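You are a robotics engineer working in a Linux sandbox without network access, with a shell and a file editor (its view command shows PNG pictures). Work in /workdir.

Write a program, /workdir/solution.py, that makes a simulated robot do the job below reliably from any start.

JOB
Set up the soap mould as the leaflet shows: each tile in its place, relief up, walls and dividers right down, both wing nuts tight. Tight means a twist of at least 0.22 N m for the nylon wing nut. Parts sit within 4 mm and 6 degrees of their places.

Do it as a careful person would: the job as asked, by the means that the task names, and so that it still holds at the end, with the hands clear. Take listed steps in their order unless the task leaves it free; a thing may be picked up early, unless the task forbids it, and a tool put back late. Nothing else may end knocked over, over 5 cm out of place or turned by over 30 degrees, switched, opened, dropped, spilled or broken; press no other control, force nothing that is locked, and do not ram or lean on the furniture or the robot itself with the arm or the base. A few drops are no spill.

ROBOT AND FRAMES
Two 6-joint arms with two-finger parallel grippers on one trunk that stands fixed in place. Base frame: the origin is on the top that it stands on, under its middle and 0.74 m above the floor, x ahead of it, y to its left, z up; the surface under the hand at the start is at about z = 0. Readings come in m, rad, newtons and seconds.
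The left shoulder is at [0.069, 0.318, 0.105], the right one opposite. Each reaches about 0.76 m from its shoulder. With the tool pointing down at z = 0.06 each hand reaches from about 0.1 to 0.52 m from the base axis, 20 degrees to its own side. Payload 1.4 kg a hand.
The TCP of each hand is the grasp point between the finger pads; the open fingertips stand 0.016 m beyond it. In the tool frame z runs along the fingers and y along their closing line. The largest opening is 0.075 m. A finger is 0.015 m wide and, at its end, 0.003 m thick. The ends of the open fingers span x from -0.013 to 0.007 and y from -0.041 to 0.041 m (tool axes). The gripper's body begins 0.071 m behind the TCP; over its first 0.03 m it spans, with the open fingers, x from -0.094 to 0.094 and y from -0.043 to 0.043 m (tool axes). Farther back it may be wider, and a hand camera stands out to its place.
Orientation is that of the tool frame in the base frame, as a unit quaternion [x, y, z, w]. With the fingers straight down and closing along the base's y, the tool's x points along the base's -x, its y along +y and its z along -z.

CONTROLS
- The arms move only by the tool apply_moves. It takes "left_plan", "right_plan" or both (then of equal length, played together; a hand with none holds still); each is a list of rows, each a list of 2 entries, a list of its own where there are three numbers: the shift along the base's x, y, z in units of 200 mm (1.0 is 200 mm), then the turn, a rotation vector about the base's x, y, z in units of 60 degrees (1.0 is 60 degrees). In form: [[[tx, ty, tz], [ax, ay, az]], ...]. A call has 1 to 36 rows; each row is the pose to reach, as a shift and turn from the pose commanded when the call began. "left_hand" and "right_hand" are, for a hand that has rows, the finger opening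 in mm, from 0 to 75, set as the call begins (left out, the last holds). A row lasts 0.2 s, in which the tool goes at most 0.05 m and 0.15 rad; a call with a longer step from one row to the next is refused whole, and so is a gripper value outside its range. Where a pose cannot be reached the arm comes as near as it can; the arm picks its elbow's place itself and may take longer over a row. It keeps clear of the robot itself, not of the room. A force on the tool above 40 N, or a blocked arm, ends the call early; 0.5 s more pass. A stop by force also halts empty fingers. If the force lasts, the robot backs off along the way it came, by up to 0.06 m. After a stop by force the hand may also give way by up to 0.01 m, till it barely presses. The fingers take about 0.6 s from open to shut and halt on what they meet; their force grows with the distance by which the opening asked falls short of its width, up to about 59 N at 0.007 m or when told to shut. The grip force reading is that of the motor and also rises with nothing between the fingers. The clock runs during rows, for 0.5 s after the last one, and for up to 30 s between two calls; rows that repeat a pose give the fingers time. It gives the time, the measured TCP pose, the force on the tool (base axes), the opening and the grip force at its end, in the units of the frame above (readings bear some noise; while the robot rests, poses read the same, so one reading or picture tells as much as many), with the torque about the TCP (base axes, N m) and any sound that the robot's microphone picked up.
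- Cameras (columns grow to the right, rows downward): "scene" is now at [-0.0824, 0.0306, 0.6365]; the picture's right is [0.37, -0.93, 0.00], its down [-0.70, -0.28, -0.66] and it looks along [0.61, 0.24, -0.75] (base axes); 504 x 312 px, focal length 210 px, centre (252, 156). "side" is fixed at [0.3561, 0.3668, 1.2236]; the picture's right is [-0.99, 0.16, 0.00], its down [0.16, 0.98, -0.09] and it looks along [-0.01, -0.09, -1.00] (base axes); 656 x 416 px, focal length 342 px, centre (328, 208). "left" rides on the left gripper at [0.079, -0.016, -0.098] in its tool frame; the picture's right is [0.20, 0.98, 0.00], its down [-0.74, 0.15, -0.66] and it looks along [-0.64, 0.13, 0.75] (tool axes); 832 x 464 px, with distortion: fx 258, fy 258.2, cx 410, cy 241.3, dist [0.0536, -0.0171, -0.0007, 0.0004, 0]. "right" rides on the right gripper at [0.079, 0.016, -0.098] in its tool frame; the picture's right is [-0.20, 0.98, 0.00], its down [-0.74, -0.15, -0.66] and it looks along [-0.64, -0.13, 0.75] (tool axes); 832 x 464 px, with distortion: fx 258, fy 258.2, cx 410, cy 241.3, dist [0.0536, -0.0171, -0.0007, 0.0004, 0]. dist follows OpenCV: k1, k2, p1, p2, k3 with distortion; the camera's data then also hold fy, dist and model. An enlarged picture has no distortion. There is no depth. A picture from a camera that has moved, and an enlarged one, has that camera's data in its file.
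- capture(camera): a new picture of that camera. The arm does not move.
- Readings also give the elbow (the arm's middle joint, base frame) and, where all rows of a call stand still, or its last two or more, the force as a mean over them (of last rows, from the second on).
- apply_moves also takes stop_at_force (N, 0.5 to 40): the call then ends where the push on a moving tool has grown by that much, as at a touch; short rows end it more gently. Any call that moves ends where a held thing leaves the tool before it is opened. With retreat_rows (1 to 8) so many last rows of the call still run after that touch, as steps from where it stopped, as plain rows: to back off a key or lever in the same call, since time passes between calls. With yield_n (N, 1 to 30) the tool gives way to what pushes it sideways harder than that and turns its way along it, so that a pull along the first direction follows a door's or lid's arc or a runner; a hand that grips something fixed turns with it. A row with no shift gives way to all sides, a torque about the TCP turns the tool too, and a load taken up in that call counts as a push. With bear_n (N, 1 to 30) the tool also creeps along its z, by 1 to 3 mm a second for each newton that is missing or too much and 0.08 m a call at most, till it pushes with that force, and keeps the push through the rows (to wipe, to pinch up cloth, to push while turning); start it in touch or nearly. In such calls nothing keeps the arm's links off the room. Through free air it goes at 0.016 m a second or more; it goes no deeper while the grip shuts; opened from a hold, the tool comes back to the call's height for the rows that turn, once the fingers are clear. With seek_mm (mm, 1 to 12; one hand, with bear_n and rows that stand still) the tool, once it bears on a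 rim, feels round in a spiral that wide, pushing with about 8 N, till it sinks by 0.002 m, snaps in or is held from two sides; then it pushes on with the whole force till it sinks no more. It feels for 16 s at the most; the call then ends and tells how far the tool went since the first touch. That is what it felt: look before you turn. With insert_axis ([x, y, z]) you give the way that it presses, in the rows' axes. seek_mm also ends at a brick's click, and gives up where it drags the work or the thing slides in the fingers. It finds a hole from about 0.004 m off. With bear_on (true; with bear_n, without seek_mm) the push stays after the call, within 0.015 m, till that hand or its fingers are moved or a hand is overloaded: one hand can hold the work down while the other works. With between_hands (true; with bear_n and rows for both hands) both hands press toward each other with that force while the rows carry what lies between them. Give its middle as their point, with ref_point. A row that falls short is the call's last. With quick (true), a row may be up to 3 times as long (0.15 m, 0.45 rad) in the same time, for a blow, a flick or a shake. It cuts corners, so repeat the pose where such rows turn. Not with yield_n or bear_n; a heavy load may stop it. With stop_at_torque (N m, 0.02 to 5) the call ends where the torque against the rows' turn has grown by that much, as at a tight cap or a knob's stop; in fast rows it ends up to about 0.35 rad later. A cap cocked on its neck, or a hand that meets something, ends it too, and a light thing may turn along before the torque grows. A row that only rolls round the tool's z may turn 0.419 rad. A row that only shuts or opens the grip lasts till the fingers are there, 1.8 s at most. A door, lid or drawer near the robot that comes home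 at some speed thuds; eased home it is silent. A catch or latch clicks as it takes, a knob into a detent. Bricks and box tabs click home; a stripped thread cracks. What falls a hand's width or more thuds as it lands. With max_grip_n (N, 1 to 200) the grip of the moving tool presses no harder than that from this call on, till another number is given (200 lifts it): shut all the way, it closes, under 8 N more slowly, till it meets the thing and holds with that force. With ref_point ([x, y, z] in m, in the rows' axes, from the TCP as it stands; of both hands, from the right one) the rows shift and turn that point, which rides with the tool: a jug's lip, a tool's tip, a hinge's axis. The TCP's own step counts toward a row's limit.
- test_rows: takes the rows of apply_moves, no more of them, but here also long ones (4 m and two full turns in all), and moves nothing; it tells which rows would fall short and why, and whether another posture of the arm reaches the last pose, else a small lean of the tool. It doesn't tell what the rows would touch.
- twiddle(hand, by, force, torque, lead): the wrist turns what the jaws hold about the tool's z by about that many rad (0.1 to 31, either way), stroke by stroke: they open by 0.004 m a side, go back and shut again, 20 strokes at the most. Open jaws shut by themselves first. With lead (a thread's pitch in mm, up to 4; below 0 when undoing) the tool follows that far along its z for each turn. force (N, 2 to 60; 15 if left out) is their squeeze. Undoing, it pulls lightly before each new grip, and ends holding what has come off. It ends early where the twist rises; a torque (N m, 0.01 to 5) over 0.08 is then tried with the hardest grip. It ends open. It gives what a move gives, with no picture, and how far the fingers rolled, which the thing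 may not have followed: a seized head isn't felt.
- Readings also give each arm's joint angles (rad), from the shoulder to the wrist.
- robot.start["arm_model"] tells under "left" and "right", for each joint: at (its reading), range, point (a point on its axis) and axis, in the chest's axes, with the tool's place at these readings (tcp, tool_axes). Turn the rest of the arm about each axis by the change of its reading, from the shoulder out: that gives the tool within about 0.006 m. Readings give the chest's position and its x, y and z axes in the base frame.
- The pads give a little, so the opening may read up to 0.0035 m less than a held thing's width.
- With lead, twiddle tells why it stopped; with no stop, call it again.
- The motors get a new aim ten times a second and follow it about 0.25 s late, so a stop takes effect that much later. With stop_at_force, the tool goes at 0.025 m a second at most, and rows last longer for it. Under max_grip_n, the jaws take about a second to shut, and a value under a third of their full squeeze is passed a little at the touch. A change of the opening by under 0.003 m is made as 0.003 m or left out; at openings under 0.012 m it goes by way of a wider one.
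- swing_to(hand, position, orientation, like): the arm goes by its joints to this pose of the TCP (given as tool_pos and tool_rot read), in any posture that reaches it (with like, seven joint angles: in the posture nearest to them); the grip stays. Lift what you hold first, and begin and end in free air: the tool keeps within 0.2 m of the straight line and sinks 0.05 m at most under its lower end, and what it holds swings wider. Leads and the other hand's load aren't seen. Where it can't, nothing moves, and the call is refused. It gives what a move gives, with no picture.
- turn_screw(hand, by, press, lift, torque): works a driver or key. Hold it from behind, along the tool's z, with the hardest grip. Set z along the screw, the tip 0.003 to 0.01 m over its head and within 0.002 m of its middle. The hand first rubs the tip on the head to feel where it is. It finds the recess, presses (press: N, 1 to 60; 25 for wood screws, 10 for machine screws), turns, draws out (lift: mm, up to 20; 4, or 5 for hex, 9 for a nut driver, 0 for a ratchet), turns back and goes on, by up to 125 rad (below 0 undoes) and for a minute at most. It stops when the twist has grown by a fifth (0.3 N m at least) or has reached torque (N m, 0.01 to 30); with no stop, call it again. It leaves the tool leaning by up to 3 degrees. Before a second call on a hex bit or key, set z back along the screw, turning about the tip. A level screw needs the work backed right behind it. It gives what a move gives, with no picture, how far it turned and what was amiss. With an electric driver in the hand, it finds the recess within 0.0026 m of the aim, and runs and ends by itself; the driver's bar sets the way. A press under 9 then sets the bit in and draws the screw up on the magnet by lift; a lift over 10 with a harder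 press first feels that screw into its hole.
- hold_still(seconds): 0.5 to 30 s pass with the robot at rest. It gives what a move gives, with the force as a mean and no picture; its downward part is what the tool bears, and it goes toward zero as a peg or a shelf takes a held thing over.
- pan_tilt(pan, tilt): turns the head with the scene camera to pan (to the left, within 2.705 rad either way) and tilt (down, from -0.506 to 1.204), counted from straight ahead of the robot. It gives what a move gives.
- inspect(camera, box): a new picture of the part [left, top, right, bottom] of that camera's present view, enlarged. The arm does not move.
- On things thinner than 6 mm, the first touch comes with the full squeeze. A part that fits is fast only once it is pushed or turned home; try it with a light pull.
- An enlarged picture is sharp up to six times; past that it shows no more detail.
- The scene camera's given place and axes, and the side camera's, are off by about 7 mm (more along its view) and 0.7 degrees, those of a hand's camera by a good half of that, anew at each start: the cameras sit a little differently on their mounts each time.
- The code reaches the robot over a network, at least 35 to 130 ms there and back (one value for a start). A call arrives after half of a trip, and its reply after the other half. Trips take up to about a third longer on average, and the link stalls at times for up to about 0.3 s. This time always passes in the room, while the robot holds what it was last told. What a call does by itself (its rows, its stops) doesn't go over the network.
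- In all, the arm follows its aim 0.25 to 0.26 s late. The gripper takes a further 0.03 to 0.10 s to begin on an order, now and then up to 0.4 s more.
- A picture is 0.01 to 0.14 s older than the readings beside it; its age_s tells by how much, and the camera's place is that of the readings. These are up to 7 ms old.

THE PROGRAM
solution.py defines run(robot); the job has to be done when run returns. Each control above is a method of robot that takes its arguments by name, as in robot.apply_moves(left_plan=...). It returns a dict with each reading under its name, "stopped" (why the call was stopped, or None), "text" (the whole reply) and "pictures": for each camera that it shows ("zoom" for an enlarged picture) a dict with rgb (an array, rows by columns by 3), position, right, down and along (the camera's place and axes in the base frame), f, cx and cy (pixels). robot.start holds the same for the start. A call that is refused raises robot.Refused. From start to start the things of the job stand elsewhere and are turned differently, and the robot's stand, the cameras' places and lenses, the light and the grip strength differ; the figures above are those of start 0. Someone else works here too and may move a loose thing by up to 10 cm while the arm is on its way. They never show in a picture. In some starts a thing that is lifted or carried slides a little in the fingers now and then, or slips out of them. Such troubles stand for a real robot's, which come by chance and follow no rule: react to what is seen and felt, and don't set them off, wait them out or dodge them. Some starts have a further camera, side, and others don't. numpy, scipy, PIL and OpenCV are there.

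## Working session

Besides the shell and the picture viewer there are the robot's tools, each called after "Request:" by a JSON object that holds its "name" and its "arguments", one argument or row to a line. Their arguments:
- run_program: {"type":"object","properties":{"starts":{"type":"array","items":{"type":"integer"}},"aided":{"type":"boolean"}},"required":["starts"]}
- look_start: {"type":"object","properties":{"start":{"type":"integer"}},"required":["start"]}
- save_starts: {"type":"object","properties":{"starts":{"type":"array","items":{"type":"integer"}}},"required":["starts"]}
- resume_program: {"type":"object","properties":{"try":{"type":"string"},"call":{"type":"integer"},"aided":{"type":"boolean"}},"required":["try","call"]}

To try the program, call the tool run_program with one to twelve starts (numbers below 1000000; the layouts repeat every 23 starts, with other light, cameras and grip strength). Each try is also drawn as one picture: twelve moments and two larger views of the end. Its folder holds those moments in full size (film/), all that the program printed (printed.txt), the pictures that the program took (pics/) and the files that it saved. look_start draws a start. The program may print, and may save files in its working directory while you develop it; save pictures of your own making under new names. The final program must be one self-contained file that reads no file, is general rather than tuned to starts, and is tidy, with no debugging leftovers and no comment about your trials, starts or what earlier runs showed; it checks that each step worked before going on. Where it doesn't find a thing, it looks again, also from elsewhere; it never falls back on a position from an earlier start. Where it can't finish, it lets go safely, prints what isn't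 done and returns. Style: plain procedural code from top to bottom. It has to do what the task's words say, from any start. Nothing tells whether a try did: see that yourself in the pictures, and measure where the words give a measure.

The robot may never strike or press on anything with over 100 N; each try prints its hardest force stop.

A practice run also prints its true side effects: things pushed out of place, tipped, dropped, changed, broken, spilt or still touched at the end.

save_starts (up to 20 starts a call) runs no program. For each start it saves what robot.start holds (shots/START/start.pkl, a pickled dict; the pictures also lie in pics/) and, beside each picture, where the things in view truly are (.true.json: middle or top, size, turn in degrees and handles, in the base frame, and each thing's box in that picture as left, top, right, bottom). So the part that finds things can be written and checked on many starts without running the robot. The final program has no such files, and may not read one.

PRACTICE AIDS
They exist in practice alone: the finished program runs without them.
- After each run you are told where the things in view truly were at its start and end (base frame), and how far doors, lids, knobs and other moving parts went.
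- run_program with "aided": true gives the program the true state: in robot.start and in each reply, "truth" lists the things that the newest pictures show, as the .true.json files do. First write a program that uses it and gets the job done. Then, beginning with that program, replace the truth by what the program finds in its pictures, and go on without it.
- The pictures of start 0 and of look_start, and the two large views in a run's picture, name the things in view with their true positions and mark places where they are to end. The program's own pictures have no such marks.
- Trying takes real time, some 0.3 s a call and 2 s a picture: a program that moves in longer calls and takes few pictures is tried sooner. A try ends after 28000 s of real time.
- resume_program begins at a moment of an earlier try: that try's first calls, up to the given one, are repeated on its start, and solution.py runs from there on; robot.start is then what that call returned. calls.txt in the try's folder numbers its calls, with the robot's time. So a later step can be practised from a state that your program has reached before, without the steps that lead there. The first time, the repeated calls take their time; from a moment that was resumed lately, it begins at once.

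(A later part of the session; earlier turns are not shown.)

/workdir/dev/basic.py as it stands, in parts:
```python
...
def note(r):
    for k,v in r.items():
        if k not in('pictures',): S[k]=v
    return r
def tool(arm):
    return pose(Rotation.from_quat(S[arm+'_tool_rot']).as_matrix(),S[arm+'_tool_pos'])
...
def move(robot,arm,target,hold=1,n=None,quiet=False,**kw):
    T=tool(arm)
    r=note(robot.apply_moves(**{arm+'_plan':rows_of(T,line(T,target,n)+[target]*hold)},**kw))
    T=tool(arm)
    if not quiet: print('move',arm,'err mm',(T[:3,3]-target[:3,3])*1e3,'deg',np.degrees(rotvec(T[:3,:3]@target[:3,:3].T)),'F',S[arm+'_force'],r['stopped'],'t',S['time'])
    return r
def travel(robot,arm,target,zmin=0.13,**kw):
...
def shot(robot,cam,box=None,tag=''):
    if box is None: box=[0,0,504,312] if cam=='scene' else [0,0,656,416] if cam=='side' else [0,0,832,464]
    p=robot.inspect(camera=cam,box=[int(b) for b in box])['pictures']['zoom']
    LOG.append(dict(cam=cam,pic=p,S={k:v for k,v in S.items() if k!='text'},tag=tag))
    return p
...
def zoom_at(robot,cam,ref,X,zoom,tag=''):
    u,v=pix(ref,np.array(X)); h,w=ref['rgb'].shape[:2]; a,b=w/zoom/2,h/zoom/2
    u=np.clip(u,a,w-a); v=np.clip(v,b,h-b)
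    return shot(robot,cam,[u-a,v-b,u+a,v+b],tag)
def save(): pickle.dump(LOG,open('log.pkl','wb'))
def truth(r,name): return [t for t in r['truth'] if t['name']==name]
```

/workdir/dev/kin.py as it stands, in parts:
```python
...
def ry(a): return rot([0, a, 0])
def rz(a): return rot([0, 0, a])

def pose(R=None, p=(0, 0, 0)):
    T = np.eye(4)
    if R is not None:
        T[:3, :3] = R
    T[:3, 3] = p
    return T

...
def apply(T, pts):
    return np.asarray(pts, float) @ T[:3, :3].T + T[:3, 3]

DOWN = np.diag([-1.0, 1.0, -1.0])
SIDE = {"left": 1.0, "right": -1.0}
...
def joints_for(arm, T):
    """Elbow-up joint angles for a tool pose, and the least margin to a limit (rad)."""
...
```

Request:
{"name": "run_program", "arguments": {
  "starts": [1],
  "aided": true
}}

```text
start 1: the program ran to its end; ended at 140 s after 106 calls; force stops 0; side effects: none; picture: runs/005_start1/film.png
truly, at the start (base frame, m): mould base middle [0.266, -0.021, 0.047], turned 166.0 degrees; flower tile middle [0.415, -0.18, 0.007], turned 0.0 degrees; sun tile middle [0.522, -0.286, 0.007], turned 20.0 degrees; leaf tile middle [0.416, -0.323, 0.007], turned 109.0 degrees; leaf tile middle [0.497, -0.169, 0.007], turned 0.0 degrees; sun tile middle [0.259, -0.216, 0.007], turned -121.0 degrees; flower tile middle [0.62, -0.212, 0.007], turned 4.0 degrees; long divider middle [0.281, 0.316, 0.03], turned 4.0 degrees; side wall middle [0.344, 0.208, 0.025], turned -177.0 degrees; end block middle [0.24, -0.327, 0.025], turned -163.0 degrees; short divider middle [0.208, 0.359, 0.03], turned 4.0 degrees; clamp cleat middle [0.215, 0.453, 0.012], turned -114.0 degrees; side wall middle [0.344, 0.261, 0.025], turned -1.0 degrees; end block middle [0.314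, -0.414, 0.025], turned -10.0 degrees; short divider middle [0.348, 0.369, 0.03], turned 4.0 degrees; clamp cleat middle [0.469, 0.544, 0.012], turned -34.0 degrees
truly, at the end (base frame, m): mould base middle [0.266, -0.021, 0.047], turned 166.0 degrees; flower tile middle [0.415, -0.18, 0.007], turned 0.0 degrees; sun tile middle [0.522, -0.286, 0.007], turned 20.0 degrees; leaf tile middle [0.416, -0.323, 0.007], turned 109.0 degrees; leaf tile middle [0.497, -0.169, 0.007], turned 0.0 degrees; sun tile middle [0.259, -0.216, 0.007], turned -121.0 degrees; flower tile middle [0.62, -0.212, 0.007], turned 4.0 degrees; long divider middle [0.281, 0.316, 0.03], turned 4.0 degrees; side wall middle [0.344, 0.208, 0.025], turned -177.0 degrees; end block middle [0.24, -0.327, 0.025], turned -163.0 degrees; short divider middle [0.208, 0.359, 0.03], turned 4.0 degrees; clamp cleat middle [0.215, 0.453, 0.012], turned -114.0 degrees; side wall middle [0.344, 0.261, 0.025], turned -1.0 degrees; end block middle [0.314, -0.414, 0.025], turned -10.0 degrees; short divider middle [0.348, 0.369, 0.03], turned 4.0 degrees; clamp cleat middle [0.469, 0.544, 0.012], turned -34.0 degrees
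move left err mm [ 0.9 -1.1  0.5] deg [-0.2929  0.5457  0.2914] F [1.8, -0.3, 1.1] None t 1.6
move right err mm [-0.5  2.2 -1.4] deg [ 0.1578  0.5457 -0.2018] F [2.6, 0.7, 1.5] None t 5.5
75 0.0751 0.1
47 0.047 0.1
30 0.03 0.1
14 0.0141 0.0
4 0.0041 0.1
0 0.0 44.7
75 0.0751 0.1
47 0.047 0.0
30 0.03 0.1
14 0.0141 0.1
4 0.0041 0.0
0 0.0 44.7
```

```bash
cd /workdir; cat > dev/lm.py <<'EOF'
import sys,pickle,numpy as np
from PIL import Image, ImageDraw
# usage: lm.py run cols scale idx...
L=pickle.load(open(sys.argv[1]+'/log.pkl','rb'))
cols,sc=int(sys.argv[2]),float(sys.argv[3])
idx=[int(i) for i in sys.argv[4:]]
ims=[Image.fromarray(L[i]['pic']['rgb']) for i in idx]
ims=[i.resize((int(i.width*sc),int(i.height*sc)),Image.LANCZOS) for i in ims]
w=max(i.width for i in ims);h=max(i.height for i in ims)
M=Image.new('RGB',(w*cols,h*((len(ims)+cols-1)//cols)));d=ImageDraw.Draw(M)
for k,i in enumerate(ims):
    M.paste(i,((k%cols)*w,(k//cols)*h)); d.text(((k%cols)*w+3,(k//cols)*h+3),f"{idx[k]} {L[idx[k]]['cam']} {L[idx[k]]['tag']}",fill=(255,255,0))
M.save('dev/a.png'); print(len(L))
EOF
python3 dev/lm.py runs/005_start1 2 1.3 0 1 2 6 3 7
```

```text
52
```

View /workdir/dev/a.png

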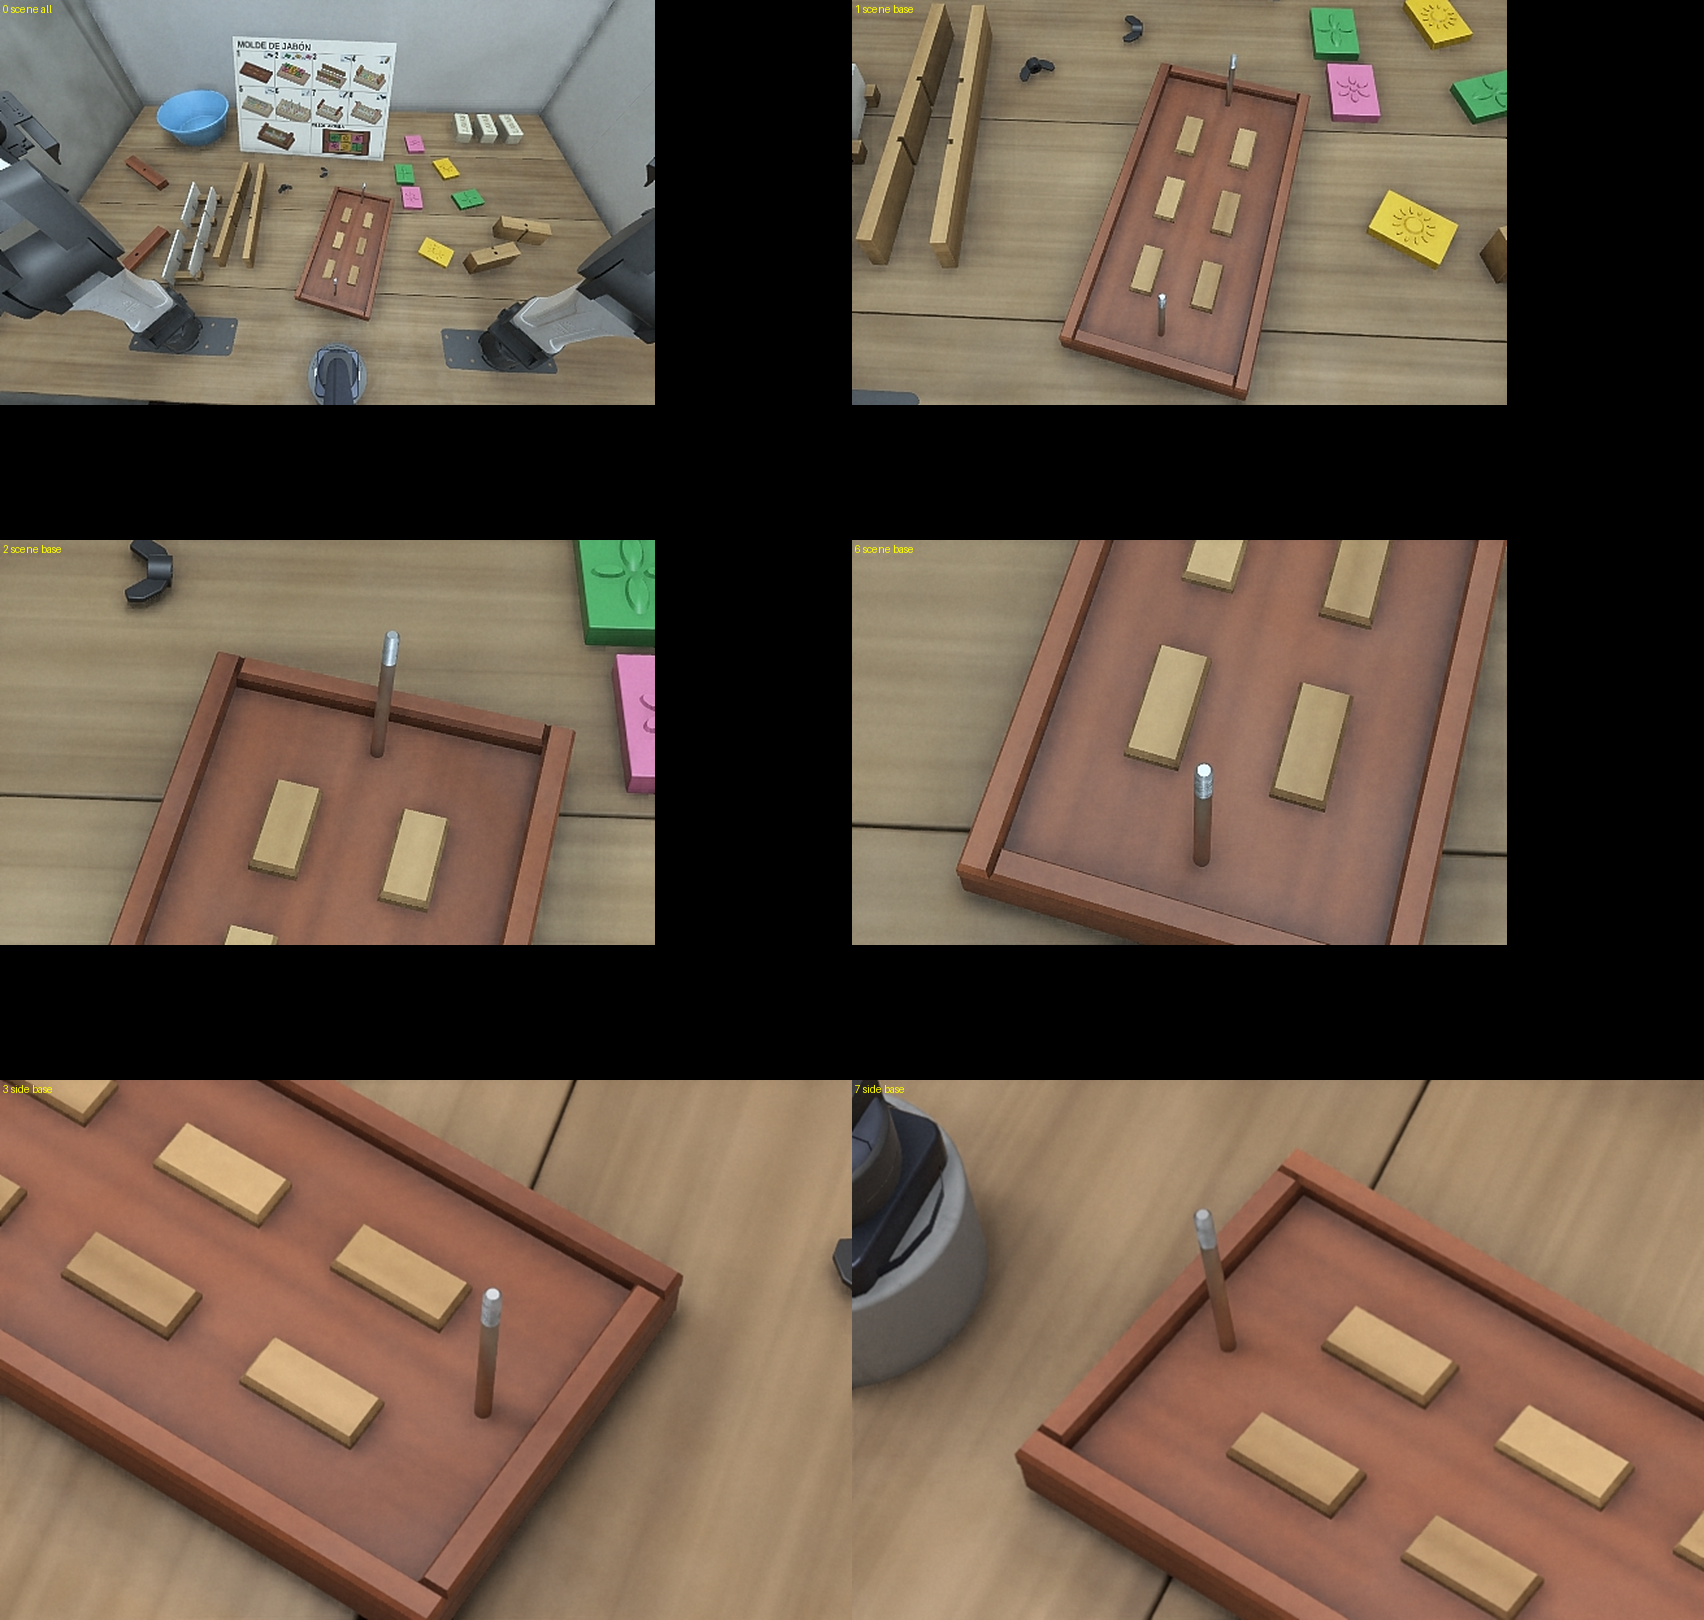

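```bash
cd /workdir; python3 dev/lm.py runs/005_start1 2 0.95 8 12 24 26 27 28 46 50
```

```text
52
```

View /workdir/dev/a.png

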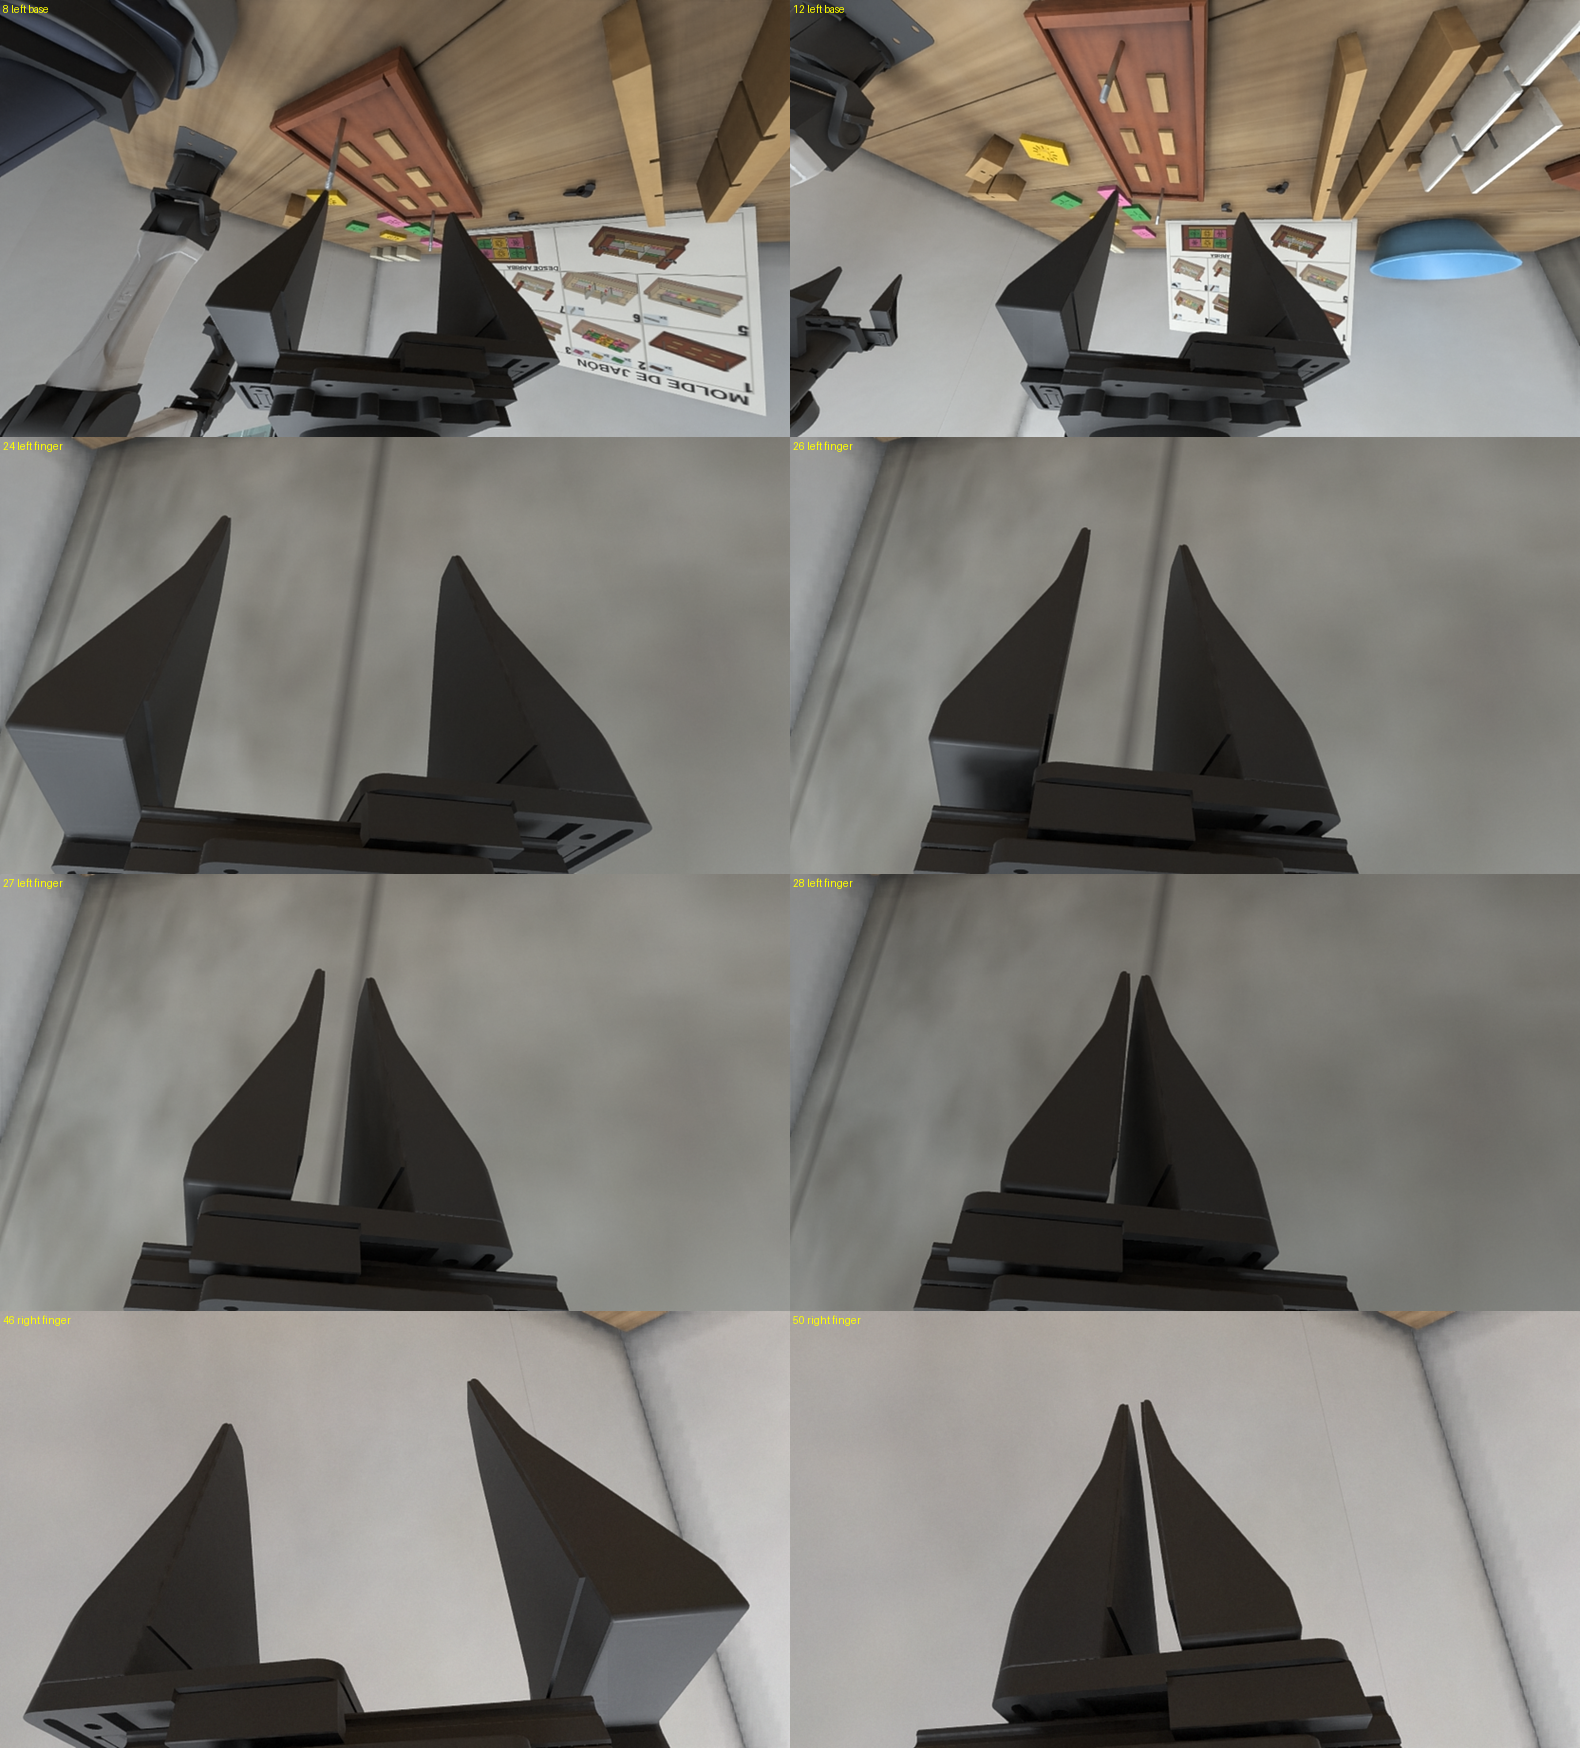

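```bash
cd /workdir && cat > dev/exp3.py <<'EOF'
def look_pose(arm,X,dist,az,el):
    # camera at X + dist*(direction), tool chosen so that X is ~25 deg above the optical axis
    d=np.array([np.cos(az)*np.cos(el),np.sin(az)*np.cos(el),-np.sin(el)])
    tilt=np.pi/2-el-0.3
    R=rz(az)@ry(-tilt)@DOWN
    return pose(R,np.array(X)-d*dist-R@np.array([0.079,-0.016*SIDE[arm],-0.098]))
def closeup(robot,arm,X,dist,az,el,zoom,tag):
    T=look_pose(arm,X,dist,az,el)
    if joints_for(arm,T)[1]<0.02 or T[2,3]<0.075: print('skip',tag,T[:3,3],joints_for(arm,T)); return
    U=T.copy(); U[2,3]=max(U[2,3],0.135)
    V=tool(arm); 
    if V[2,3]<0.13: V[2,3]=0.135; move(robot,arm,V,quiet=True)
    if travel(robot,arm,U) is None: return
    if U[2,3]>T[2,3]: move(robot,arm,T,quiet=True)
    p=shot(robot,arm,tag=tag)
    zoom_at(robot,arm,p,X,zoom,tag)
def run(robot):
    note(robot.start)
    b=truth(robot.start,'mould base')[0]; c=np.array(b['centre'])*[1,1,0]
    B=pose(rz(np.radians(b['yaw'])),c)
    park={a:pose(rz(SIDE[a]*0.9)@ry(-0.6)@DOWN,[0.25,SIDE[a]*0.53,0.25]) for a in SIDE}
    for a in SIDE:
        move(robot,a,pose(ry(-0.4)@DOWN,[0.38,0.3*SIDE[a],0.2]))
    a='left'
    for az in (-1.2,0,1.2):
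        closeup(robot,a,[0.3,0.34,0.02],0.26,az,1.0,2,'rack')
    closeup(robot,a,[0.21,0.35,0.03],0.2,1.3,0.9,3,'short')
    closeup(robot,a,[0.30,0.21,0.05],0.16,-0.3,1.25,4,'wall')
    closeup(robot,a,[0.30,0.26,0.04],0.18,1.3,1.0,3,'wall')
    closeup(robot,a,[0.469,0.544,0.01],0.2,0.2,0.9,2.5,'cleat')
    closeup(robot,a,[0.215,0.453,0.01],0.2,1.7,0.9,2.5,'cleat')
    for az in (-1.5,-0.5,0.5):
        closeup(robot,a,[0.44,0.13,0.0],0.19,az,1.1,4,'nut')
    travel(robot,a,park[a])
    a='right'
    closeup(robot,a,[0.24,-0.327,0.04],0.17,0,1.2,3,'block')
    closeup(robot,a,[0.314,-0.414,0.04],0.2,0,0.8,3,'block')
    closeup(robot,a,[0.259,-0.216,0.01],0.19,0.3,1.1,4,'tile')
    closeup(robot,a,apply(B,[0.1225,0,0.085]),0.16,1.2,0.7,6,'stud')
    # fingers of the left hand seen by the right camera
    travel(robot,a,pose(rz(0.8)@ry(-0.6)@DOWN,[0.3,-0.2,0.2]))
    X=np.array([0.33,0.06,0.16])
    T=look_pose('right',X,0.27,np.pi/2-0.3,0.45)
    travel(robot,'right',T)
    for yaw in (0,-0.8,-1.57):
        travel(robot,'left',pose(rz(yaw)@ry(-0.25)@DOWN,X))
        p=shot(robot,'right',tag='hand')
        zoom_at(robot,'right',p,X+[0,0,0.03],2.5,'hand')
    save()
EOF
cat dev/kin.py dev/basic.py dev/exp3.py > solution.py
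```

```text
(no output)
```

Request:
{"name": "run_program", "arguments": {
  "starts": [1],
  "aided": true
}}

```text
start 1: the program ran to its end; ended at 77 s after 74 calls; force stops 0; side effects: none; picture: runs/006_start1/film.png
truly, at the start (base frame, m): mould base middle [0.266, -0.021, 0.047], turned 166.0 degrees; flower tile middle [0.415, -0.18, 0.007], turned 0.0 degrees; sun tile middle [0.522, -0.286, 0.007], turned 20.0 degrees; leaf tile middle [0.416, -0.323, 0.007], turned 109.0 degrees; leaf tile middle [0.497, -0.169, 0.007], turned 0.0 degrees; sun tile middle [0.259, -0.216, 0.007], turned -121.0 degrees; flower tile middle [0.62, -0.212, 0.007], turned 4.0 degrees; long divider middle [0.281, 0.316, 0.03], turned 4.0 degrees; side wall middle [0.344, 0.208, 0.025], turned -177.0 degrees; end block middle [0.24, -0.327, 0.025], turned -163.0 degrees; short divider middle [0.208, 0.359, 0.03], turned 4.0 degrees; clamp cleat middle [0.215, 0.453, 0.012], turned -114.0 degrees; side wall middle [0.344, 0.261, 0.025], turned -1.0 degrees; end block middle [0.314, -0.414, 0.025], turned -10.0 degrees; short divider middle [0.348, 0.369, 0.03], turned 4.0 degrees; clamp cleat middle [0.469, 0.544, 0.012], turned -34.0 degrees
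truly, at the end (base frame, m): mould base middle [0.266, -0.021, 0.047], turned 166.0 degrees; flower tile middle [0.415, -0.18, 0.007], turned 0.0 degrees; sun tile middle [0.522, -0.286, 0.007], turned 20.0 degrees; leaf tile middle [0.416, -0.323, 0.007], turned 109.0 degrees; leaf tile middle [0.497, -0.169, 0.007], turned 0.0 degrees; sun tile middle [0.259, -0.216, 0.007], turned -121.0 degrees; flower tile middle [0.62, -0.212, 0.007], turned 4.0 degrees; long divider middle [0.281, 0.316, 0.03], turned 4.0 degrees; side wall middle [0.344, 0.208, 0.025], turned -177.0 degrees; end block middle [0.24, -0.327, 0.025], turned -163.0 degrees; short divider middle [0.208, 0.359, 0.03], turned 4.0 degrees; clamp cleat middle [0.215, 0.453, 0.012], turned -114.0 degrees; side wall middle [0.344, 0.261, 0.025], turned -1.0 degrees; end block middle [0.314, -0.414, 0.025], turned -10.0 degrees; short divider middle [0.348, 0.369, 0.03], turned 4.0 degrees; clamp cleat middle [0.469, 0.544, 0.012], turned -34.0 degrees
move left err mm [ 0.8 -1.8  0.4] deg [-0.2701  0.4333  0.179 ] F [1.5, -0.3, 0.8] None t 1.6
move right err mm [0.7 1.1 0.8] deg [ 0.135   0.3209 -0.0895] F [0.5, 0.0, 1.2] None t 3.1
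unreachable left [0.4565 0.1228 0.135 ] -0.022877884679530336
```

```bash
cd /workdir; python3 dev/lm.py runs/006_start1 3 0.75 1 3 5 7 9 11 13 15 17 19 21 23 25 27 29 31 33
```

```text
34
```

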